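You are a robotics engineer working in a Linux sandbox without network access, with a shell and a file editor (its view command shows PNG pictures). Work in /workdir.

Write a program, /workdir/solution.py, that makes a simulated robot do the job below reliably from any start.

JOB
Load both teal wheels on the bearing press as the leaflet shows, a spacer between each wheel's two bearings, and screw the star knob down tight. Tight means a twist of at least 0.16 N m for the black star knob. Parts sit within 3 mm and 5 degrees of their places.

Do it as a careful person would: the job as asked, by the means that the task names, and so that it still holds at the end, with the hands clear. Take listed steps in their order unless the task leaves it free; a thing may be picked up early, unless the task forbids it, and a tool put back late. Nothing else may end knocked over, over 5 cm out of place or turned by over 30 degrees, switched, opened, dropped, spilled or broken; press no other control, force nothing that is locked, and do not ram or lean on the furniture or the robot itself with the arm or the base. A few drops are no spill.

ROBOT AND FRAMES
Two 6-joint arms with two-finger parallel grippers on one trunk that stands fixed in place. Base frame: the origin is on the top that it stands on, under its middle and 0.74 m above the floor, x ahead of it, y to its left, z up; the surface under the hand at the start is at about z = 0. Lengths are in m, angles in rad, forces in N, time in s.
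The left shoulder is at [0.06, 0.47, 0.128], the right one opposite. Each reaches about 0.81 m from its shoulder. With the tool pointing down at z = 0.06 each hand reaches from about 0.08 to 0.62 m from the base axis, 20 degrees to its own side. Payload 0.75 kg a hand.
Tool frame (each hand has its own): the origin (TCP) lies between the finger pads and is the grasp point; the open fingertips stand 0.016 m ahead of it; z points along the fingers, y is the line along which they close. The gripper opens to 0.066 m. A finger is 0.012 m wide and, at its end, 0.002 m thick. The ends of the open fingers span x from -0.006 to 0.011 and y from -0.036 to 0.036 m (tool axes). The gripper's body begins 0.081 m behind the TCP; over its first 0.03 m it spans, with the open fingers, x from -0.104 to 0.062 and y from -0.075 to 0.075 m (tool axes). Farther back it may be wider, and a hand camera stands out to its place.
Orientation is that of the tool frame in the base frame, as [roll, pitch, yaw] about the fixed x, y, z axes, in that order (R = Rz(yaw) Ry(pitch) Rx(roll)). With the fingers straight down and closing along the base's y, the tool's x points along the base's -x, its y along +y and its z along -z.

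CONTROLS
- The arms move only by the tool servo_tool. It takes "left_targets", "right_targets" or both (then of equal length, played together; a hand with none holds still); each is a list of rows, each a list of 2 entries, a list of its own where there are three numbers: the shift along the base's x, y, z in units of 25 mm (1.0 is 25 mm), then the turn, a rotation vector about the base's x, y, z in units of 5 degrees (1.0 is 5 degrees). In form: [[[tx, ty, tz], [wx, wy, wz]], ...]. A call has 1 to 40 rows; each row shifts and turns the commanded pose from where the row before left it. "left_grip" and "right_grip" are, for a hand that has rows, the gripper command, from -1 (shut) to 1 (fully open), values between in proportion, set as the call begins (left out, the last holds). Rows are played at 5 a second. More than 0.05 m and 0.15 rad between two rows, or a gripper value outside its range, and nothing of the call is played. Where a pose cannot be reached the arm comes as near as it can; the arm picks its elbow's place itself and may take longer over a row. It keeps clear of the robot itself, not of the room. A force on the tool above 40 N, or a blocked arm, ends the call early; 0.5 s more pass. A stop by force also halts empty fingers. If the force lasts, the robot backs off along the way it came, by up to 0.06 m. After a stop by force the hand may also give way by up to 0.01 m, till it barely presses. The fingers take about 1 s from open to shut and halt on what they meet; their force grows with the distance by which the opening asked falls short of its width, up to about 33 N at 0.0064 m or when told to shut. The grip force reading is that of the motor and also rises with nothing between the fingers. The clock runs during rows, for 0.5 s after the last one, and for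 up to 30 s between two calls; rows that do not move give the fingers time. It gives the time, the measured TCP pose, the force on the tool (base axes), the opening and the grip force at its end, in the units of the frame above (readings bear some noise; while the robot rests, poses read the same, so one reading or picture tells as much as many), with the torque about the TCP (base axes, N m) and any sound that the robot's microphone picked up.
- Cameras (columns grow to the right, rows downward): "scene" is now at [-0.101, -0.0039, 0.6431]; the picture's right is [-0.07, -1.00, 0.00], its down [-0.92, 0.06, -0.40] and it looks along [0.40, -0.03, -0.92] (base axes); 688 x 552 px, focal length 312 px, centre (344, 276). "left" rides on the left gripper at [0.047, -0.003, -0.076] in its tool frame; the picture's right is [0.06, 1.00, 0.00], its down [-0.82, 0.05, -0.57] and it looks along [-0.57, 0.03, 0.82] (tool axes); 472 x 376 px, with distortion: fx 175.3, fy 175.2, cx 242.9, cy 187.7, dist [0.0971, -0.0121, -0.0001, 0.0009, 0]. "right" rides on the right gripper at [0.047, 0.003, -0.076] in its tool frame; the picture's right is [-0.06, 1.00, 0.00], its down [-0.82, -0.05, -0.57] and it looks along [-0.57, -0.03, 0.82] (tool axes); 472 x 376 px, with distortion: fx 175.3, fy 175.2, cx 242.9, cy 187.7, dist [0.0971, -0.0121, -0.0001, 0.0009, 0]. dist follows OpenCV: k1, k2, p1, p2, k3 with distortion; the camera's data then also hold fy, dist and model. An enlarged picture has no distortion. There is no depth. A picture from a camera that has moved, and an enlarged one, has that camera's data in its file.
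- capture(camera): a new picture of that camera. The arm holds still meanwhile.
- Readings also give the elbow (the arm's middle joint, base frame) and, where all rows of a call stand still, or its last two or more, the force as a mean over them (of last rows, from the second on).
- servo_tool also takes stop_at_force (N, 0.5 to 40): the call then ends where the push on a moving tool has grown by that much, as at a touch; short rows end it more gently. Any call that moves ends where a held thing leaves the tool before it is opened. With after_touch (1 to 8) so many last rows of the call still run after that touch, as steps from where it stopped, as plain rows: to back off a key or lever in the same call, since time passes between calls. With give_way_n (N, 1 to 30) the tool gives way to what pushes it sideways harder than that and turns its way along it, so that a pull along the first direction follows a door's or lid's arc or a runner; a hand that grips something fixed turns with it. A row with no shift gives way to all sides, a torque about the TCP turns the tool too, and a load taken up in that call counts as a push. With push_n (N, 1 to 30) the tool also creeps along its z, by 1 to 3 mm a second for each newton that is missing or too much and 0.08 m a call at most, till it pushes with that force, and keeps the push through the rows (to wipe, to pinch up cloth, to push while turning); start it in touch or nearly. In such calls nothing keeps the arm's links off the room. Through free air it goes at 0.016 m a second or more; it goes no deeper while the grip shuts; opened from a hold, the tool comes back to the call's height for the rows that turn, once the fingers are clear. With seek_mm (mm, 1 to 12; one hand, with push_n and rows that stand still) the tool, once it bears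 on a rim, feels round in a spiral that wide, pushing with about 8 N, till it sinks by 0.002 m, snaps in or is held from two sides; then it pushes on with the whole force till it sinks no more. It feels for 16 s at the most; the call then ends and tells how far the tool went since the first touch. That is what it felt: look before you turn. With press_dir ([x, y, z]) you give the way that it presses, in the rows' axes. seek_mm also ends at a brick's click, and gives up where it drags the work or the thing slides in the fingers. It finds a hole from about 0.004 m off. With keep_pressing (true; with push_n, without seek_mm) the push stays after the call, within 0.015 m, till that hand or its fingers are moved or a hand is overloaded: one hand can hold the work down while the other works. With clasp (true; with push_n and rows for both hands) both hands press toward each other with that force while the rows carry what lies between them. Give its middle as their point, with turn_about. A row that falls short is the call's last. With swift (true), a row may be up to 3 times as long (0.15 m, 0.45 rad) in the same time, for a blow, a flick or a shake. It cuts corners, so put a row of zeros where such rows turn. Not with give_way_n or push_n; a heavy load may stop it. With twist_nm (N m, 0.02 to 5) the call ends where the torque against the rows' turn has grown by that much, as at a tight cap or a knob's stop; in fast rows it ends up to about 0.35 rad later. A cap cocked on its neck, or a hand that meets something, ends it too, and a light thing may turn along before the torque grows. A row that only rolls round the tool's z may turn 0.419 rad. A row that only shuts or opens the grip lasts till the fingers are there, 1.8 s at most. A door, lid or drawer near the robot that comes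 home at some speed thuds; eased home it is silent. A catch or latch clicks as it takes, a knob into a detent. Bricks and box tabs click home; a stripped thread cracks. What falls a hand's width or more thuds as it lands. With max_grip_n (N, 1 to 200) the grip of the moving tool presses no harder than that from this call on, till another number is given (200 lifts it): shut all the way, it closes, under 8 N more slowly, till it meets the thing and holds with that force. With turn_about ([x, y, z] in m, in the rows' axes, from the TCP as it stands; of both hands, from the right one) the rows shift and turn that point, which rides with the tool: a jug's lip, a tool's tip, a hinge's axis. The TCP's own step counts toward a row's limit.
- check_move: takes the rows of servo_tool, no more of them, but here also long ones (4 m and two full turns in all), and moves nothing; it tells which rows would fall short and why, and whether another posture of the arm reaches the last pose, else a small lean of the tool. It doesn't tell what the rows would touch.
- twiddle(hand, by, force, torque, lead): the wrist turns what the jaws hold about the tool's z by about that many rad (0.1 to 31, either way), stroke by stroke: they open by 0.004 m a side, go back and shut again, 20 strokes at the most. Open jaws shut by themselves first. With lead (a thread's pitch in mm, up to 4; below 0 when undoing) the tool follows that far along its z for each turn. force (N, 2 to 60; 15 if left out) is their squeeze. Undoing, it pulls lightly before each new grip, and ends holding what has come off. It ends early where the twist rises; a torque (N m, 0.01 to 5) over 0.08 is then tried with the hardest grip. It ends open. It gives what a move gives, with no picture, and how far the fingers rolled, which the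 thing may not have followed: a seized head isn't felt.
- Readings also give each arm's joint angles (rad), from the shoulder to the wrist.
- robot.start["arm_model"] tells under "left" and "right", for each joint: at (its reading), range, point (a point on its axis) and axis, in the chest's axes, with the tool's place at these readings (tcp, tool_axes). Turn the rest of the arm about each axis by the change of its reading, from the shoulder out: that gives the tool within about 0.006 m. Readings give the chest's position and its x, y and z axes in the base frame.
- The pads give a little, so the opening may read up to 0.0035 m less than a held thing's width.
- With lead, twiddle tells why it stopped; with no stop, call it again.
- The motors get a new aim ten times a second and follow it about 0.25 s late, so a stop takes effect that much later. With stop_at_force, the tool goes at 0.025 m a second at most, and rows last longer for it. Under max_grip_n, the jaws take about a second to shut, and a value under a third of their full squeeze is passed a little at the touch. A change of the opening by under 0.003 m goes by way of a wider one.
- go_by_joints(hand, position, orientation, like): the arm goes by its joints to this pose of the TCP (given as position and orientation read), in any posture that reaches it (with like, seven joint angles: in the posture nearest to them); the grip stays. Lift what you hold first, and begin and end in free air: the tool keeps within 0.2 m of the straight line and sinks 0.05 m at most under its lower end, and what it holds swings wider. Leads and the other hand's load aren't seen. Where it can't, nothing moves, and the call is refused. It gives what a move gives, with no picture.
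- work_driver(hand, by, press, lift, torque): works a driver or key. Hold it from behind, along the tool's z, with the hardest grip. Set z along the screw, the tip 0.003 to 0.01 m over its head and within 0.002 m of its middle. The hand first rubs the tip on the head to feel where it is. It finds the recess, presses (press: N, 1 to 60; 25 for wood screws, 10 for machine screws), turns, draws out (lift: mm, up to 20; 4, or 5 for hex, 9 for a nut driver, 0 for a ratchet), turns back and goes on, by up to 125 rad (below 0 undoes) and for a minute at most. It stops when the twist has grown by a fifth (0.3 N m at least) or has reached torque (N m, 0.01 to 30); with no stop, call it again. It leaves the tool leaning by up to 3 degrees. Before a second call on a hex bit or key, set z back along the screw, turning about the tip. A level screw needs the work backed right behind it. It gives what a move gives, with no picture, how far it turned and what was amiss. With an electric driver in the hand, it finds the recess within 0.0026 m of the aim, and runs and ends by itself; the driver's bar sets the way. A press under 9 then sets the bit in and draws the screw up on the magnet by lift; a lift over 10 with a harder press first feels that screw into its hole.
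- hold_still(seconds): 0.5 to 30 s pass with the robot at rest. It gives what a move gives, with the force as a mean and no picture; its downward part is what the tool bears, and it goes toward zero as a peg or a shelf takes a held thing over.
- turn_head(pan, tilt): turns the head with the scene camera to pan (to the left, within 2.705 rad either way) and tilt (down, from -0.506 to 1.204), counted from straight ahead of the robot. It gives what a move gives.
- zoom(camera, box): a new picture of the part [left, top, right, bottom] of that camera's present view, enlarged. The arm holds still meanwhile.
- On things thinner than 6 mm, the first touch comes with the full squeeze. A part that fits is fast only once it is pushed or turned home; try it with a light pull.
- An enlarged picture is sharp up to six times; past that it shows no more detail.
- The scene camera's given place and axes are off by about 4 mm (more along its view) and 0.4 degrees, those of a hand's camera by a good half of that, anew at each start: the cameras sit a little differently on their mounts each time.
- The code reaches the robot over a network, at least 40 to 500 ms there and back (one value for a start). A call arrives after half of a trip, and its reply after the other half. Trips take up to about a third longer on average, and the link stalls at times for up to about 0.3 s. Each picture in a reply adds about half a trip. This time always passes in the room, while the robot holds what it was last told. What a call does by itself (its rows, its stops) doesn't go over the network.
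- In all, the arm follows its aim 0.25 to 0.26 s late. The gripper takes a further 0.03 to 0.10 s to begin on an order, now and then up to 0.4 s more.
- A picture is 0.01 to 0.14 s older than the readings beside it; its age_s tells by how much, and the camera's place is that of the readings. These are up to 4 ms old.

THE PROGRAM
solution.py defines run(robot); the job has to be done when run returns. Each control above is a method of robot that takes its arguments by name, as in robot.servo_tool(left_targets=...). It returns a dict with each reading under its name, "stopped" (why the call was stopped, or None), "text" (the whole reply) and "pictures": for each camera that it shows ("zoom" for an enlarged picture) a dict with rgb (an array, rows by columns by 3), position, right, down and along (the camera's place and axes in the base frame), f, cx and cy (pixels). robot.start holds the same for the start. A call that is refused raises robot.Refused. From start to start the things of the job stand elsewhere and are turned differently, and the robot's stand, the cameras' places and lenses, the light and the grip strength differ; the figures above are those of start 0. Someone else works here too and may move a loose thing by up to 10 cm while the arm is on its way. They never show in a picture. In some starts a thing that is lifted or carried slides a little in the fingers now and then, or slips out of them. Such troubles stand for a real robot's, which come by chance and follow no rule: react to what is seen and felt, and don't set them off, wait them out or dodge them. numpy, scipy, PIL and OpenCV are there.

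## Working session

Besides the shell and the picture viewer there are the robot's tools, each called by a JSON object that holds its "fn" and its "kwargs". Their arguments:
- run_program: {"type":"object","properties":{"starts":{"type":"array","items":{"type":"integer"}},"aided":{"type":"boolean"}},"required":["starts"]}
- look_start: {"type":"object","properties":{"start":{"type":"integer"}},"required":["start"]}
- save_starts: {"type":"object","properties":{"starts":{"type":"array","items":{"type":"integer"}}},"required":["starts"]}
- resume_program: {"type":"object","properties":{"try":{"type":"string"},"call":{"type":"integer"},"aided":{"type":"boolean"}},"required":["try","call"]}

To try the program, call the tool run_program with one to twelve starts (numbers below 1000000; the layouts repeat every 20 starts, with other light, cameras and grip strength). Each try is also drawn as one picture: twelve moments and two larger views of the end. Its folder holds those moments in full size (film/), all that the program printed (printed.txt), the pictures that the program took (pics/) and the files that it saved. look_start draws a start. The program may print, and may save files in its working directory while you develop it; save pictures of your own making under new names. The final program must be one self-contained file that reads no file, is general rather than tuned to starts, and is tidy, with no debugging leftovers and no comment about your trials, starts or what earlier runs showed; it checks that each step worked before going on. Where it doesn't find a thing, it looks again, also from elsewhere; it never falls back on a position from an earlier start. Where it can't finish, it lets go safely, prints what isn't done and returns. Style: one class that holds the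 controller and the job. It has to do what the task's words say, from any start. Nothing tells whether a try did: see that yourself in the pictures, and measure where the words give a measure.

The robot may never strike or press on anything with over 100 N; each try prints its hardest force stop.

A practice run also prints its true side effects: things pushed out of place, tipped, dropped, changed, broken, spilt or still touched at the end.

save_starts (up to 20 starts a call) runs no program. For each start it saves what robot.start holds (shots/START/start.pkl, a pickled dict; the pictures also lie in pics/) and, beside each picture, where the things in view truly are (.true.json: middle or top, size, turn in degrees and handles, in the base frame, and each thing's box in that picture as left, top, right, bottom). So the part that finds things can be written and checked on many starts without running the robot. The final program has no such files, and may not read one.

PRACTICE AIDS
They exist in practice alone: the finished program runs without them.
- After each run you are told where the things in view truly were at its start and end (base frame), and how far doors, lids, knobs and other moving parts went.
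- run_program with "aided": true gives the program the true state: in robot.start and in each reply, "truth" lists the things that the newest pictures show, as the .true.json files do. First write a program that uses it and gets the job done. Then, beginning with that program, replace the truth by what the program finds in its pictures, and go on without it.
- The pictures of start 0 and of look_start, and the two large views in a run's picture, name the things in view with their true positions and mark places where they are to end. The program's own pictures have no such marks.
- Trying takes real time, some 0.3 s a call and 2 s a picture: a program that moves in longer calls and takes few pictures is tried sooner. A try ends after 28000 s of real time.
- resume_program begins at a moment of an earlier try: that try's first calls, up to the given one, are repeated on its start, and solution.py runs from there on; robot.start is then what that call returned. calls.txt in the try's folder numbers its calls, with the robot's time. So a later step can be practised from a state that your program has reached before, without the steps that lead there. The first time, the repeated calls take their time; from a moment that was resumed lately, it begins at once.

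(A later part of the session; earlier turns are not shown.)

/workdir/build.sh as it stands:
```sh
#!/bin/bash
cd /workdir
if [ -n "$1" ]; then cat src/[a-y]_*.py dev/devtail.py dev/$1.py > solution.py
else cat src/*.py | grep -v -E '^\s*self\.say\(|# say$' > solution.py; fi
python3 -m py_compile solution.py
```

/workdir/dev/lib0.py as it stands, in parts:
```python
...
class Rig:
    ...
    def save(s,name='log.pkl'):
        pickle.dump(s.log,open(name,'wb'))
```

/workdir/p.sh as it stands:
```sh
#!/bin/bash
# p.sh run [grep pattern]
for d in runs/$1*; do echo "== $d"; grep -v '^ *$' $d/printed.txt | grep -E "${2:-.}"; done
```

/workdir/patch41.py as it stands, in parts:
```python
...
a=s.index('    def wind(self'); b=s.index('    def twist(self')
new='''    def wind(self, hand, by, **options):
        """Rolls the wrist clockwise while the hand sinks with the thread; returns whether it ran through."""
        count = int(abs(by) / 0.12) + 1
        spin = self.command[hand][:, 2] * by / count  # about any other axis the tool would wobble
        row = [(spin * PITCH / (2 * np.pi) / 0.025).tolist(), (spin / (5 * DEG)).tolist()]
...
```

```bash
cd /workdir && ./p.sh 048 'TROUBLE|SET DOWN|FOUND|entered (-|[0-4]\.)|end/face|stroke|wobble|seek|STOP|twist 0\.[23]' | cut -c1-220; python3 t41.py $(cd runs; ls -d 048*) | tail -40
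```

```text
== runs/048_start249
  [120] STOP servo_tool stopped in row 16 (left hand): the force on the tool changed by as muc
  [219] STOP servo_tool stopped in row 6 (left hand): the held thing left the tool; the comman
[219 378s] TROUBLE the bearing didn't come up
  [437] STOP servo_tool stopped in row 5 (right hand): it sank and bears again, or is held fro
[437 753s] seek [ 1.8  1.3 -3.7] sunk -0.3 found at [  2.1    0.87 -16.29]
[447 782s]   end/face 0.12901911 0.17891057
[454 799s] stroke [-0.85  0.17  1.25] [7.8, 16.1, 3.2] 0.03 34.5
[456 810s]   wobble [ 0.58  1.27 -0.01]
[460 822s] stroke [-0.95  0.03  0.11] [6.3, 9.8, -0.2] 0.05 35.7
[462 832s]   wobble [-0.02  0.2   0.  ]
[466 843s] stroke [-0.75 -0.88  0.12] [-1.6, -4.1, -6.7] 0.05 35.2
[468 854s]   wobble [-0.09  0.16  0.  ]
[472 866s] stroke [-0.58 -1.06  0.61] [7.7, 12.5, 1.4] 0.06 34.0
[474 876s]   wobble [ 0.03 -0.01 -0.  ]
[478 888s] stroke [-0.   -1.22 -1.59] [3.6, 7.3, 0.2] 0.05 35.5
[480 898s]   wobble [-0.02 -0.01 -0.  ]
[484 910s] stroke [-1.44 -0.5   1.03] [3.7, 7.8, 0.2] 0.04 34.1
[486 921s]   wobble [-0.09 -0.03 -0.  ]
[490 933s] stroke [-0.26 -1.   -0.76] [5.7, 9.7, 0.1] 0.03 35.1
[492 943s]   wobble [0.09 0.17 0.  ]
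  [496] STOP servo_tool stopped in row 27 (right hand): the torque grew by the amount asked; t
[498 955s]   twist 0.23 0.520 free [0.03, 0.05, 0.05, 0.06, 0.05, 0.04, 0.03]
[499 956s]   twist 0.28 0.539 free [0.03, 0.05, 0.05, 0.06, 0.05, 0.04, 0.03]
[500 957s]   twist 0.24 0.571 free [0.03, 0.05, 0.05, 0.06, 0.05, 0.04, 0.03]
[505 961s]   twist 0.21 0.730 free [0.03, 0.05, 0.05, 0.06, 0.05, 0.04, 0.03]
[506 962s]   twist 0.28 0.753 free [0.03, 0.05, 0.05, 0.06, 0.05, 0.04, 0.03]
[507 963s]   twist 0.28 0.782 free [0.03, 0.05, 0.05, 0.06, 0.05, 0.04, 0.03]
[508 964s]   twist 0.31 0.811 free [0.03, 0.05, 0.05, 0.06, 0.05, 0.04, 0.03]
[508 964s] stroke [-1.01 -0.58  0.34] [4.5, 5.7, 4.8] 0.31 34.2
[511 974s]   wobble [-0.52 -1.24  0.  ]
[515 979s]   end/face 0.41536903 0.18292673
== runs/048_start268
  [410] STOP servo_tool stopped in row 5 (right hand): it sank and bears again, or is held fro
[410 696s] seek [ 0.6  2.7 -4.4] sunk 7.3 found at [ 2.15 -1.72 -8.67]
[420 728s]   end/face 0.1545833 0.1634979
[429 749s] stroke [ 1.64 -2.45 -2.56] [2.8, 3.3, 0.5] 0.06 34.2
[431 758s]   wobble [0.57 1.4  0.07]
[435 771s] stroke [-0.5  -0.64 -0.83] [2.1, 4.6, -0.1] 0.09 35.5
[437 781s]   wobble [-0.21 -0.13 -0.02]
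[441 793s] stroke [ 0.21 -1.07  0.02] [5.1, 9.7, 0.0] 0.12 35.2
[443 803s]   wobble [0.04 0.07 0.01]
[451 822s] stroke [-1.79  0.12 -1.08] [0.0, -0.8, 4.7] 0.03 33.8
[453 832s]   wobble [ 0.12 -0.44 -0.  ]
[461 852s] stroke [-0.98 -0.2  -1.67] [-1.2, -3.8, 0.5] 0.06 35.6
[463 861s]   wobble [-0.12  0.09 -0.  ]
[470 881s] stroke [-1.17 -0.04  0.17] [1.1, 0.6, 4.3] 0.08 34.8
[472 891s]   wobble [0.27 0.06 0.02]
[476 903s] stroke [-0.18 -0.61 -1.11] [-3.7, -9.1, 0.5] 0.07 33.9
[478 913s]   wobble [-0.28 -0.26 -0.02]
  [482] STOP servo_tool stopped in row 26 (right hand): the torque grew by the amount asked; t
[484 925s]   twist 0.2 0.430 free [0.06, 0.09, 0.12, 0.03, 0.06, 0.08, 0.07]
[485 926s]   twist 0.32 0.462 free [0.06, 0.09, 0.12, 0.03, 0.06, 0.08, 0.07]
[486 927s]   twist 0.3 0.482 free [0.06, 0.09, 0.12, 0.03, 0.06, 0.08, 0.07]
[487 928s]   twist 0.34 0.513 free [0.06, 0.09, 0.12, 0.03, 0.06, 0.08, 0.07]
[487 928s] stroke [-0.87 -0.72  0.57] [1.2, 0.7, 0.7] 0.34 35.4
[490 938s]   wobble [-0.52 -1.36 -0.03]
[494 943s]   end/face 0.29354706 0.15610938
== runs/048_start269
  [402] STOP servo_tool stopped in row 5 (right hand): it sank and bears again, or is held fro
[402 829s] seek [ 1.8  1.2 -2.8] sunk 2.5 found at [  2.43   1.02 -13.54]
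[412 861s]   end/face 0.08928985 0.15648882
[418 872s]   knob off [-0.23  1.59  7.96] twist 0.3
[420 876s]   knob off [0.04 0.74 4.76] twist 0.3
[422 886s] stroke [-1.51  0.05 -0.71] [7.8, 15.7, 3.1] 0.06 34.1
[424 897s]   wobble [ 1.01  1.2  -0.01]
[428 911s] stroke [-0.97 -1.4  -0.25] [-1.3, -4.3, -7.3] 0.04 35.7
[430 922s]   wobble [-0.14  0.12  0.  ]
[434 936s] stroke [-3.6  -0.27  0.6 ] [-1.0, -2.0, -7.1] 0.11 34.1
[436 946s]   wobble [-0.05  0.03  0.  ]
[442 963s] stroke [-1.56 -0.88 -1.69] [7.4, 16.1, 1.7] 0.11 34.7
[444 974s]   wobble [-0.16  0.06  0.  ]
[448 987s] stroke [-1.09 -1.1  -0.05] [4.1, 6.7, -1.6] 0.05 35.6
[450 998s]   wobble [-0.18 -0.05 -0.  ]
[454 1011s] stroke [-0.18 -0.86  1.43] [5.6, 11.2, -0.2] 0.05 34.1
[456 1022s]   wobble [ 0.16 -0.09 -0.  ]
[460 1036s] stroke [-0.17 -1.44 -0.87] [3.7, 5.8, -1.0] 0.09 35.2
[462 1047s]   wobble [-0.    0.02  0.  ]
  [468] STOP servo_tool stopped in row 27 (right hand): the torque grew by the amount asked; t
[470 1064s]   twist 0.2 0.530 free [0.06, 0.04, 0.11, 0.11, 0.05, 0.05, 0.09]
[474 1068s]   twist 0.21 0.644 free [0.06, 0.04, 0.11, 0.11, 0.05, 0.05, 0.09]
[475 1070s]   twist 0.22 0.679 free [0.06, 0.04, 0.11, 0.11, 0.05, 0.05, 0.09]
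[476 1071s]   twist 0.24 0.702 free [0.06, 0.04, 0.11, 0.11, 0.05, 0.05, 0.09]
[477 1072s]   twist 0.24 0.739 free [0.06, 0.04, 0.11, 0.11, 0.05, 0.05, 0.09]
[478 1073s]   twist 0.27 0.759 free [0.06, 0.04, 0.11, 0.11, 0.05, 0.05, 0.09]
[479 1074s]   twist 0.29 0.790 free [0.06, 0.04, 0.11, 0.11, 0.05, 0.05, 0.09]
[480 1075s]   twist 0.32 0.816 free [0.06, 0.04, 0.11, 0.11, 0.05, 0.05, 0.09]
[480 1075s] stroke [-1.59 -1.12 -2.39] [5.2, 9.5, 6.1] 0.32 34.1
[483 1087s]   wobble [-0.73 -1.57  0.04]
[487 1093s]   end/face 0.29120025 0.15730949
== runs/048_start275
[469 761s] seek [ 0.5  1.  -1.6] sunk 3.8 found at [  1.61  -0.99 -12.21]
[479 790s]   end/face 0.13451485 0.1647741
[486 810s] stroke [-1.06 -0.68  1.05] [1.7, 3.1, -4.2] 0.03 34.0
[488 819s]   wobble [-0.11 -0.97 -0.1 ]
[490 821s]   knob off [2.   0.24 7.63] twist 0.2
[494 833s] stroke [-0.66 -0.2  -0.5 ] [5.2, 13.1, 2.2] 0.02 35.4
[496 843s]   wobble [ 0.17 -0.09 -0.01]
[501 856s] stroke [-0.09 -0.63 -0.38] [5.0, 12.2, 0.9] 0.06 35.3
[503 866s]   wobble [-0.22 -0.   -0.  ]
[511 886s] stroke [-0.19 -0.26 -3.43] [2.4, 5.7, -0.2] 0.05 33.7
[513 896s]   wobble [0.28 0.06 0.  ]
[517 908s] stroke [-1.53 -0.21 -0.99] [-1.1, -4.4, -4.6] 0.03 34.9
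[519 918s]   wobble [-0.06  0.02  0.  ]
[528 938s] stroke [ 0.06 -0.36 -3.37] [-0.9, -3.4, 1.9] 0.02 35.2
[530 948s]   wobble [ 0.03 -0.54 -0.03]
[536 964s] stroke [ 0.83 -0.44 -2.29] [1.0, 0.7, 2.9] 0.05 33.7
[538 974s]   wobble [ 0.   -0.22 -0.01]
  [544] STOP servo_tool stopped in row 25 (right hand): the torque grew by the amount asked; t
[546 990s]   twist 0.25 0.364 free [0.03, 0.02, 0.06, 0.05, 0.03, 0.02, 0.05]
[547 990s]   twist 0.33 0.385 free [0.03, 0.02, 0.06, 0.05, 0.03, 0.02, 0.05]
[547 990s] stroke [-0.51  0.31 -0.78] [-0.7, -4.4, -0.3] 0.33 35.4
[550 1000s]   wobble [-0.81 -1.2  -0.04]
[554 1004s]   end/face 0.38256273 0.16801436
048_start249 432:-1 j2 +13 z -2 | 463:+1 j2 -2 z +1 | 513:-1 j2 +87 z -10
   low without flip ['190:put4 -6', '445:knob -9']
048_start268 405:-1 j2 +8 z -1 | 423:+1 j2 -6 z +1 | 492:-1 j2 +65 z +7
   low without flip ['418:knob -8']
048_start269 398:-1 j2 +9 z -2 | 425:+1 j2 -3 z -1 | 485:-1 j2 +89 z -10
   low without flip ['410:knob -10']
048_start275 460:-1 j2 +16 z -1 | 482:+1 j2 -3 z -0 | 552:-1 j2 +56 z +6
   low without flip ['477:knob -18']
```

View /workdir/runs/048_start249/film.png

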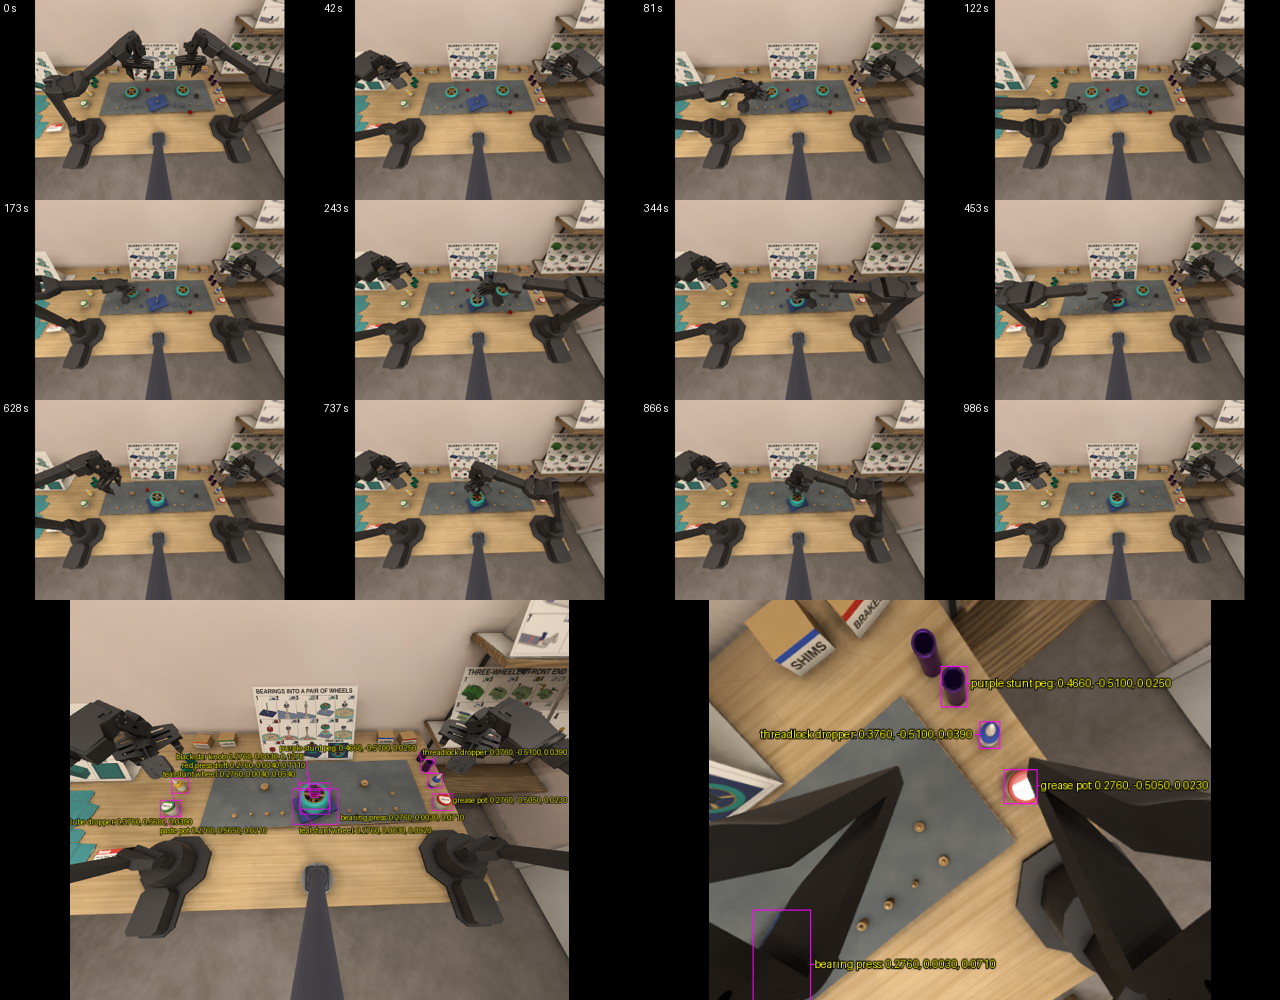

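```bash
cd /workdir && ./build.sh && cp solution.py solution_048.py && wc -l solution.py && grep -n -E 'say|\.tag|pickle|open\(|debug|TODO|truth|aided' solution.py; awk 'length>130' solution.py | wc -l; python3 - <<'E'
import ast,collections
src=open('solution.py').read(); t=ast.parse(src)
names=collections.Counter(n.id for n in ast.walk(t) if isinstance(n,ast.Name) and isinstance(n.ctx,ast.Load))
attrs=collections.Counter(n.attr for n in ast.walk(t) if isinstance(n,ast.Attribute) and isinstance(n.ctx,ast.Load))
for n in t.body:
    if isinstance(n,ast.Assign):
        for x in n.targets:
            if not names[x.id]: print('unused const',x.id)
    if isinstance(n,ast.FunctionDef) and not names[n.name]: print('unused fn',n.name)
    if isinstance(n,ast.ClassDef):
        for m in n.body:
            if isinstance(m,ast.FunctionDef) and not attrs[m.name]: print('unused method',m.name)
for f in ast.walk(t):
    if isinstance(f,ast.FunctionDef):
        st={n.id for n in ast.walk(f) if isinstance(n,ast.Name) and isinstance(n.ctx,ast.Store)}|{a.arg for a in f.args.args}
        ld={n.id for n in ast.walk(f) if isinstance(n,ast.Name) and isinstance(n.ctx,ast.Load)}
        if st-ld-{'_','self'}: print(f.name,st-ld-{'_','self'})
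E
grep -n '#' solution.py | grep -v -- '-----' | cut -c1-190
```

```text
1484 solution.py
532:        """Draws a shape's edges onto those in a picture. Loose (mm), tilt and twist (degrees) say how
0
unused method __init__
unused fn run
15:JOINTS = [0, 1, 3, 4, 5, 6]  # the arm's joints that move
17:# Colour weights: an edge is where the weighted colour drops on the way out of a shape.
21:ANY = np.zeros(3)  # a change of colour either way
23:# The leaflet's order, and how high each part's top lies over the press's collar when it is home.
26:ROLLERS = ("bearing", "spacer", "drift")  # these may come to lie on their side
27:ROD = 86.5 * MM  # from the collar to the rod's tip
29:LOBE = 60 * DEG  # from one of the knob's lobes to the next
30:TIGHT = 0.16  # N m
33:FOOT = BOARD[2] + 16 * MM  # the top of the press's foot
34:PEG = BOARD[2] + 10 * MM  # the shoulder of a peg
44:LYING = sizes(wheel=52, drift=22, bearing=29, spacer=32, knob=32, peg=24)  # about how high the tops lie in the kit
45:WIDTH = sizes(wheel=32, drift=29.4, bearing=22, spacer=12.5, knob=35)  # between the fingers
46:DEPTH = sizes(wheel=9, drift=9, bearing=6, spacer=8.5, knob=10)  # of the fingertips under the top
47:GIRTH = 3 * MM  # of the fingertips under the axis of a part on its side
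49:# How a thing's top looks from above: its tone, a radius that has it, radii that lack it and the grain (mm),
50:# and the least contrast that counts.
64:CLUES = {"bearing": ("seal", "steel"), "spacer": ("steel",), "wheel": ("tyre",)}  # for a part that leans or lies
65:SURE = {"bearing": 0.66, "spacer": 0.5, "wheel": 0.55, "drift": 0.55, "knob": 0.5}  # share of its edges that tells a part
67:FINGERTIP = np.array([2.7, 0.0, 15.3]) * MM  # middle between the fingers' ends, tool axes
68:LEAN = 27 * DEG  # at this lean the hand's camera stands straight above the fingertips
69:INWARD = 1.1 * MM  # pressing on the rod's tip bends the arm outward, so the aim lies this far towards the shoulder
70:TRAVEL = 0.19  # with the TCP this high, the hand and what it holds pass over everything
71:TAKE_UP = np.array([6.5, 32, 15, 5, 5, 5]) * 1e-3  # a little more than each joint's play by friction, rad
202:        self.gain = {camera: np.ones(3, np.float32) for camera in ("scene", *HANDS)}  # makes the board a middling grey
203:        self.level = {hand: np.eye(3) for hand in HANDS}  # turns the tool's axes as read into the true ones
204:        self.kit_level = dict(self.level)  # the level that holds over the kit
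205:        self.rod = {}  # for each hand: the rod's tip as it sees it, the level there, and how far off to aim
206:        self.things = []  # what lies about: kind, place and axes
207:        self.phantoms = []  # places where the scene camera showed a part, but a closer look didn't
209:        self.loaded = 0  # how many parts are on the rod
210:        self.hand, self.hold = None, None  # the hand that took the next part, and that part's pose in its axes
211:        self.left_at = None  # where that part was dropped or set down
212:        self.tried = []  # hand, place and azimuth of the grasps tried for it
213:        self.troubles = 0  # how often this step has failed
214:        self.aim = {}  # the joint angles at which the present command lets each arm come to rest
215:        self.command = {}  # the axes of that command
216:        self.turning = {hand: np.ones(6) for hand in HANDS}  # the way each joint is to turn last, for that to hold
218:        self.mount = {}  # a hand camera's places as each picture told them, and its true pose; in the tool's axes
367:        back += descent * max(0, jacobian[2] @ back)  # never from below
502:        # Where a side shows, the outline runs along its foot, and its top edge lies within the shape.
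536:        faint = 0.03 if isinstance(shape, str) and shape != "knob" else 0.015  # dark things have weak edges
611:        if kind == "wheel":  # a ring looks much the same whether it leans towards the eye or away
662:            # The cone below the flat end is darker, in some colour, than both that end and what lies behind.
755:        cold = tint(top, BLUE) > 0.25  # the foot, and the wheels on it
809:        return point if lean else point * UP  # on the wrist's axis, to be turned
894:            # It is too small to tell its distance well by its size, so what it stands on gives its height.
951:                self.troubles += 1  # a search of the whole bench counts for two tries
1009:        elif slant < {"wheel": 0, "knob": 9}.get(kind, 16) * DEG:  # nothing on the bench is low enough for less
1074:        if short > (7.5 if kind == "spacer" or "lying" in thing else 3.5) * MM:  # their floor may be higher than thought
1164:            # The rod stands upright, and it seems to pass the hand along the line on which the hand has moved.
1266:        proud = ((on_axis + place) / 2 - home)[2] - (kind == "spacer") * 2 * MM  # a spacer looks nearer than it is
1304:        spin = self.command[hand][:, 2] * by / count  # about any other axis the tool would wobble
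1332:            if np.linalg.norm(flat(went)) < (4.5 if went[2] < -2 * MM else 3) * MM:  # else it has slid off
1355:        # Seen from aside, the rod's bright end shows in the hole only once the knob is down.
1362:        # With the camera towards a lobe, the fingers lie in valleys.
```

{"fn": "run_program", "kwargs": {"starts": [8123,4449,2771,5554,9917]}}

```text
start 8123: the program ran to its end; ended at 981 s after 515 calls; force stops 0; side effects: none; picture: runs/049_start8123/film.png
truly, at the start (base frame, m): bearing press middle [0.251, -0.02, 0.071], turned -90.0 degrees; blue sealed bearing middle [0.206, 0.11, 0.026], turned -90.0 degrees; bearing spacer middle [0.206, 0.23, 0.027], turned -90.0 degrees; teal stunt wheel middle [0.331, 0.19, 0.042], turned -90.0 degrees; blue sealed bearing middle [0.206, 0.17, 0.026], turned -90.0 degrees; red press drift middle [0.135, 0.233, 0.007], turned -53.0 degrees; blue sealed bearing middle [0.206, -0.15, 0.026], turned -90.0 degrees; bearing spacer middle [0.206, -0.27, 0.027], turned -90.0 degrees; teal stunt wheel middle [0.331, -0.23, 0.042], turned -90.0 degrees; blue sealed bearing middle [0.206, -0.21, 0.026], turned -90.0 degrees; red press drift middle [0.139, -0.305, 0.013], turned 144.0 degrees; black star knob middle [0.281, -0.34, 0.026], turned -90.0 degrees; wheel press kit board middle [0.311, -0.02, 0.018], turned -90.0 degrees; wheel press leaflet middle [0.576, -0.02, 0.133], turned -90.0 degrees
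truly, at the end (base frame, m): bearing press middle [0.251, -0.02, 0.071], turned -90.0 degrees; blue sealed bearing middle [0.251, -0.02, 0.1], turned -91.0 degrees; bearing spacer middle [0.251, -0.02, 0.054], turned -98.0 degrees; teal stunt wheel middle [0.251, -0.02, 0.092], turned -134.0 degrees; blue sealed bearing middle [0.251, -0.02, 0.062], turned -91.0 degrees; red press drift middle [0.251, -0.02, 0.111], turned -79.0 degrees; blue sealed bearing middle [0.251, -0.02, 0.083], turned -90.0 degrees; teal stunt wheel middle [0.251, -0.02, 0.054], turned -51.0 degrees; blue sealed bearing middle [0.251, -0.02, 0.045], turned -78.0 degrees; red press drift middle [0.251, -0.02, 0.073], turned 11.0 degrees; black star knob middle [0.251, -0.02, 0.127], turned -16.0 degrees; lube dropper middle [0.326, 0.51, 0.039], turned 90.0 degrees; teal stunt peg middle [0.416, 0.51, 0.025], turned 90.0 degrees; threadlock dropper middle [0.326, -0.56, 0.039], turned 90.0 degrees; paste pot middle [0.226, 0.515, 0.021], turned -100.0 degrees; purple stunt peg middle [0.416, -0.56, 0.025], turned 90.0 degrees
Both wheels are loaded and the knob is tight.

start 4449: the program ran to its end; ended at 1047 s after 481 calls; force stops 0; side effects: none; picture: runs/049_start4449/film.png
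truly, at the start (base frame, m): bearing press middle [0.276, 0.004, 0.071], turned 112.0 degrees; blue sealed bearing middle [0.244, 0.129, 0.026], turned -89.0 degrees; bearing spacer middle [0.242, 0.249, 0.027], turned -89.0 degrees; teal stunt wheel middle [0.367, 0.211, 0.042], turned -89.0 degrees; blue sealed bearing middle [0.243, 0.189, 0.026], turned -89.0 degrees; red press drift middle [0.405, 0.087, 0.019], turned -179.0 degrees; blue sealed bearing middle [0.249, -0.131, 0.026], turned -89.0 degrees; bearing spacer middle [0.251, -0.251, 0.027], turned -89.0 degrees; teal stunt wheel middle [0.375, -0.209, 0.042], turned -89.0 degrees; blue sealed bearing middle [0.25, -0.191, 0.026], turned -89.0 degrees; red press drift middle [0.189, -0.244, 0.015], turned -87.0 degrees; black star knob middle [0.327, -0.32, 0.026], turned -89.0 degrees; wheel press kit board middle [0.351, 0.001, 0.018], turned -89.0 degrees; wheel press leaflet middle [0.626, 0.03, 0.133], turned -90.0 degrees; grease pot middle [0.276, -0.505, 0.023], turned -100.0 degrees; threadlock dropper middle [0.376, -0.51, 0.039], turned 90.0 degrees
truly, at the end (base frame, m): bearing press middle [0.276, 0.004, 0.071], turned 112.0 degrees; blue sealed bearing middle [0.276, 0.004, 0.083], turned -97.0 degrees; bearing spacer middle [0.276, 0.004, 0.054], turned -101.0 degrees; teal stunt wheel middle [0.276, 0.004, 0.054], turned -137.0 degrees; blue sealed bearing middle [0.276, 0.004, 0.045], turned -113.0 degrees; red press drift middle [0.276, 0.004, 0.111], turned -119.0 degrees; blue sealed bearing middle [0.276, 0.004, 0.1], turned -83.0 degrees; teal stunt wheel middle [0.276, 0.004, 0.092], turned -53.0 degrees; red press drift middle [0.276, 0.004, 0.073], turned 128.0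 degrees; black star knob middle [0.276, 0.004, 0.127], turned -18.0 degrees; threadlock dropper middle [0.376, -0.51, 0.039], turned 90.0 degrees; grease pot middle [0.276, -0.505, 0.023], turned -100.0 degrees; lube dropper middle [0.376, 0.56, 0.039], turned 90.0 degrees; paste pot middle [0.276, 0.565, 0.021], turned -100.0 degrees; purple stunt peg middle [0.466, -0.51, 0.025], turned 90.0 degrees; teal stunt peg middle [0.466, 0.56, 0.025], turned 90.0 degrees
Both wheels are loaded and the knob is tight.

start 2771: the program ran to its end; ended at 1009 s after 514 calls; force stops 0; side effects: none; picture: runs/049_start2771/film.png
truly, at the start (base frame, m): bearing press middle [0.29, 0.014, 0.071], turned -91.0 degrees; blue sealed bearing middle [0.247, 0.145, 0.026], turned -91.0 degrees; bearing spacer middle [0.248, 0.265, 0.027], turned -91.0 degrees; teal stunt wheel middle [0.373, 0.223, 0.042], turned -91.0 degrees; blue sealed bearing middle [0.247, 0.205, 0.026], turned -91.0 degrees; red press drift middle [0.403, 0.082, 0.019], turned -14.0 degrees; blue sealed bearing middle [0.244, -0.115, 0.026], turned -91.0 degrees; bearing spacer middle [0.242, -0.235, 0.027], turned -91.0 degrees; teal stunt wheel middle [0.368, -0.197, 0.042], turned -91.0 degrees; blue sealed bearing middle [0.243, -0.175, 0.026], turned -91.0 degrees; red press drift middle [0.201, -0.33, 0.019], turned 20.0 degrees; black star knob middle [0.315, -0.325, 0.022], turned 90.0 degrees; wheel press kit board middle [0.35, 0.013, 0.018], turned -91.0 degrees; wheel press leaflet middle [0.637, -0.026, 0.133], turned -90.0 degrees
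truly, at the end (base frame, m): bearing press middle [0.29, 0.015, 0.071], turned -90.0 degrees; blue sealed bearing middle [0.29, 0.015, 0.083], turned -100.0 degrees; bearing spacer middle [0.29, 0.014, 0.054], turned -100.0 degrees; teal stunt wheel middle [0.29, 0.015, 0.054], turned -123.0 degrees; blue sealed bearing middle [0.29, 0.015, 0.045], turned -100.0 degrees; red press drift middle [0.29, 0.015, 0.111], turned 49.0 degrees; blue sealed bearing middle [0.29, 0.015, 0.1], turned -75.0 degrees; bearing spacer middle [0.29, 0.015, 0.092], turned -89.0 degrees; teal stunt wheel middle [0.29, 0.015, 0.092], turned -54.0 degrees; blue sealed bearing middle [0.29, 0.014, 0.062], turned -79.0 degrees; red press drift middle [0.29, 0.015, 0.073], turned 157.0 degrees; black star knob middle [0.29, 0.015, 0.127], turned -150.0 degrees; lube dropper middle [0.376, 0.51, 0.039], turned 90.0 degrees; paste pot middle [0.276, 0.515, 0.021], turned -100.0 degrees; threadlock dropper middle [0.376, -0.56, 0.039], turned 90.0 degrees; grease pot middle [0.276, -0.555, 0.023], turned -100.0 degrees
Both wheels are loaded and the knob is tight.

start 5554: the program ran to its end; ended at 988 s after 528 calls; force stops 0; side effects: none; picture: runs/049_start5554/film.png
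truly, at the start (base frame, m): bearing press middle [0.237, 0.004, 0.071], turned -90.0 degrees; blue sealed bearing middle [0.191, 0.134, 0.026], turned -90.0 degrees; bearing spacer middle [0.191, 0.254, 0.027], turned -90.0 degrees; teal stunt wheel middle [0.316, 0.214, 0.042], turned -90.0 degrees; blue sealed bearing middle [0.191, 0.194, 0.026], turned -90.0 degrees; red press drift middle [0.275, 0.116, 0.019], turned -28.0 degrees; blue sealed bearing middle [0.192, -0.126, 0.026], turned -90.0 degrees; bearing spacer middle [0.192, -0.246, 0.027], turned -90.0 degrees; teal stunt wheel middle [0.317, -0.206, 0.042], turned -90.0 degrees; blue sealed bearing middle [0.192, -0.186, 0.026], turned -90.0 degrees; red press drift middle [0.129, -0.241, 0.015], turned -39.0 degrees; black star knob middle [0.284, -0.326, 0.022], turned -71.0 degrees; wheel press kit board middle [0.297, 0.004, 0.018], turned -90.0 degrees; wheel press leaflet middle [0.584, 0.025, 0.133], turned -88.0 degrees; threadlock dropper middle [0.326, -0.51, 0.039], turned 90.0 degrees; grease pot middle [0.226, -0.505, 0.023], turned -100.0 degrees
truly, at the end (base frame, m): bearing press middle [0.233, 0.007, 0.071], turned -93.0 degrees; blue sealed bearing middle [0.233, 0.007, 0.083], turned -95.0 degrees; bearing spacer middle [0.233, 0.007, 0.054], turned -123.0 degrees; teal stunt wheel middle [0.233, 0.007, 0.054], turned -136.0 degrees; blue sealed bearing middle [0.233, 0.007, 0.045], turned -100.0 degrees; red press drift middle [0.233, 0.007, 0.111], turned 3.0 degrees; blue sealed bearing middle [0.233, 0.007, 0.1], turned -94.0 degrees; teal stunt wheel middle [0.233, 0.007, 0.092], turned -52.0 degrees; blue sealed bearing middle [0.233, 0.007, 0.062], turned -71.0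 degrees; red press drift middle [0.233, 0.007, 0.073], turned -173.0 degrees; black star knob middle [0.233, 0.007, 0.127], turned -15.0 degrees; threadlock dropper middle [0.326, -0.51, 0.039], turned 90.0 degrees; purple stunt peg middle [0.416, -0.51, 0.025], turned 90.0 degrees; grease pot middle [0.226, -0.505, 0.023], turned -100.0 degrees; lube dropper middle [0.326, 0.56, 0.039], turned 90.0 degrees; teal stunt peg middle [0.416, 0.56, 0.025], turned 90.0 degrees
Both wheels are loaded and the knob is tight.

start 9917: the program ran to its end; ended at 1092 s after 585 calls; force stops 0; side effects: none; picture: runs/049_start9917/film.png
truly, at the start (base frame, m): bearing press middle [0.297, 0.011, 0.071], turned -90.0 degrees; blue sealed bearing middle [0.251, 0.14, 0.026], turned -90.0 degrees; bearing spacer middle [0.25, 0.26, 0.027], turned -90.0 degrees; teal stunt wheel middle [0.375, 0.221, 0.042], turned -90.0 degrees; blue sealed bearing middle [0.25, 0.2, 0.026], turned -90.0 degrees; red press drift middle [0.41, 0.075, 0.019], turned 98.0 degrees; blue sealed bearing middle [0.253, -0.12, 0.026], turned -90.0 degrees; bearing spacer middle [0.254, -0.24, 0.027], turned -90.0 degrees; teal stunt wheel middle [0.378, -0.199, 0.042], turned -90.0 degrees; blue sealed bearing middle [0.253, -0.18, 0.026], turned -90.0 degrees; red press drift middle [0.382, -0.043, 0.019], turned -105.0 degrees; black star knob middle [0.342, -0.324, 0.022], turned 162.0 degrees; wheel press kit board middle [0.357, 0.011, 0.018], turned -90.0 degrees; wheel press leaflet middle [0.632, 0.124, 0.133], turned -89.0 degrees; grease pot middle [0.276, -0.505, 0.023], turned -100.0 degrees; threadlock dropper middle [0.376, -0.51, 0.039], turned 90.0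 degrees
truly, at the end (base frame, m): bearing press middle [0.299, 0.013, 0.071], turned -87.0 degrees; blue sealed bearing middle [0.299, 0.013, 0.083], turned -98.0 degrees; bearing spacer middle [0.298, 0.013, 0.054], turned -82.0 degrees; teal stunt wheel middle [0.299, 0.013, 0.054], turned -122.0 degrees; blue sealed bearing middle [0.299, 0.013, 0.045], turned -102.0 degrees; red press drift middle [0.299, 0.013, 0.073], turned 161.0 degrees; blue sealed bearing middle [0.299, 0.013, 0.1], turned -72.0 degrees; bearing spacer middle [0.299, 0.013, 0.092], turned -78.0 degrees; teal stunt wheel middle [0.299, 0.013, 0.092], turned -51.0 degrees; blue sealed bearing middle [0.299, 0.013, 0.062], turned -69.0 degrees; red press drift middle [0.298, 0.013, 0.111], turned 178.0 degrees; black star knob middle [0.299, 0.013, 0.127], turned -82.0 degrees; threadlock dropper middle [0.376, -0.51, 0.039], turned 90.0 degrees; grease pot middle [0.276, -0.505, 0.023], turned -100.0 degrees; lube dropper middle [0.376, 0.56, 0.039], turned 90.0 degrees; paste pot middle [0.276, 0.565, 0.021], turned -100.0 degrees
Both wheels are loaded and the knob is tight.
```

```bash
cd /workdir && ls runs/049_start4449 runs/049_start4449/film && ls runs/049_start4449/pics | wc -l && ls runs/049_start4449/pics | head -8 && ls runs/049_start4449/pics | tail -8; for d in runs/049*; do echo == $d; cat $d/printed.txt; done; tail -30 runs/049_start4449/calls.txt | cut -c1-260
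```

```text
runs/049_start4449:
calls.txt
film
film.png
pics
printed.txt
solution.py

runs/049_start4449/film:
00_0s.png
01_42s.png
02_81s.png
03_117s.png
04_164s.png
05_228s.png
06_355s.png
07_495s.png
08_649s.png
09_759s.png
10_898s.png
11_1047s.png
238
000_left.json
000_left.png
000_right.json
000_right.png
000_scene.json
000_scene.png
009_scene.json
009_scene.png
510_zoom.json
510_zoom.png
516_zoom.json
516_zoom.png
523_zoom.json
523_zoom.png
535_zoom.json
535_zoom.png
== runs/049_start2771
Both wheels are loaded and the knob is tight.
== runs/049_start4449
Both wheels are loaded and the knob is tight.
== runs/049_start5554
Both wheels are loaded and the knob is tight.
== runs/049_start8123
Both wheels are loaded and the knob is tight.
== runs/049_start9917
Both wheels are loaded and the knob is tight.
452 953.1 s servo_tool
453 961.0 s servo_tool
454 963.3 s servo_tool
455 963.7 s zoom
456 966.2 s servo_tool
457 974.0 s servo_tool
458 977.2 s servo_tool
459 985.0 s servo_tool
460 987.3 s servo_tool
461 987.7 s zoom
462 990.1 s servo_tool
463 998.0 s servo_tool
464 1000.3 s servo_tool
465 1008.4 s servo_tool
466 1010.6 s servo_tool
467 1011.0 s zoom
468 1013.5 s servo_tool
469 1019.8 s servo_tool
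470 1020.9 s servo_tool
471 1022.0 s servo_tool
472 1023.1 s servo_tool
473 1025.8 s servo_tool
474 1027.4 s servo_tool
475 1033.7 s servo_tool
476 1035.0 s servo_tool
477 1037.3 s servo_tool
478 1039.6 s servo_tool
479 1039.9 s zoom
480 1042.6 s servo_tool
481 1046.8 s servo_tool
```

```bash
cd /workdir && cat > t43.py <<'E'
import sys,glob
from PIL import Image, ImageDraw
rows=[]
for run in sys.argv[1:]:
    calls=[l.split()[-1] for l in open(f'runs/{run}/calls.txt') if l.strip()]
    pics=sorted(glob.glob(f'runs/{run}/pics/*_zoom.png'))
    z=[i for i,c in enumerate(calls) if c=='zoom']
    assert len(z)==len(pics),(len(z),len(pics))
    sel=[p for i,p in zip(z,pics) if i>40 and calls[i-1]=='zoom' and calls[i-2]=='servo_tool' and calls[i+1]!='zoom']
    print(run,len(sel))
    rows.append((run,sel))
W,H=150,120
n=max(len(s) for _,s in rows)
m=Image.new('RGB',(W*n,H*len(rows)))
for r,(run,sel) in enumerate(rows):
    for c,p in enumerate(sel):
        m.paste(Image.open(p).resize((W,H),Image.LANCZOS),(c*W,r*H))
        ImageDraw.Draw(m).text((c*W+2,r*H+2),run[9:]+':'+p.split('/')[-1][:3],fill=(255,255,0))
m.save('m.png')
E
python3 t43.py $(cd runs; ls -d 049*)
```

```text
049_start2771 10
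049_start4449 12
049_start5554 10
049_start8123 11
049_start9917 11
```

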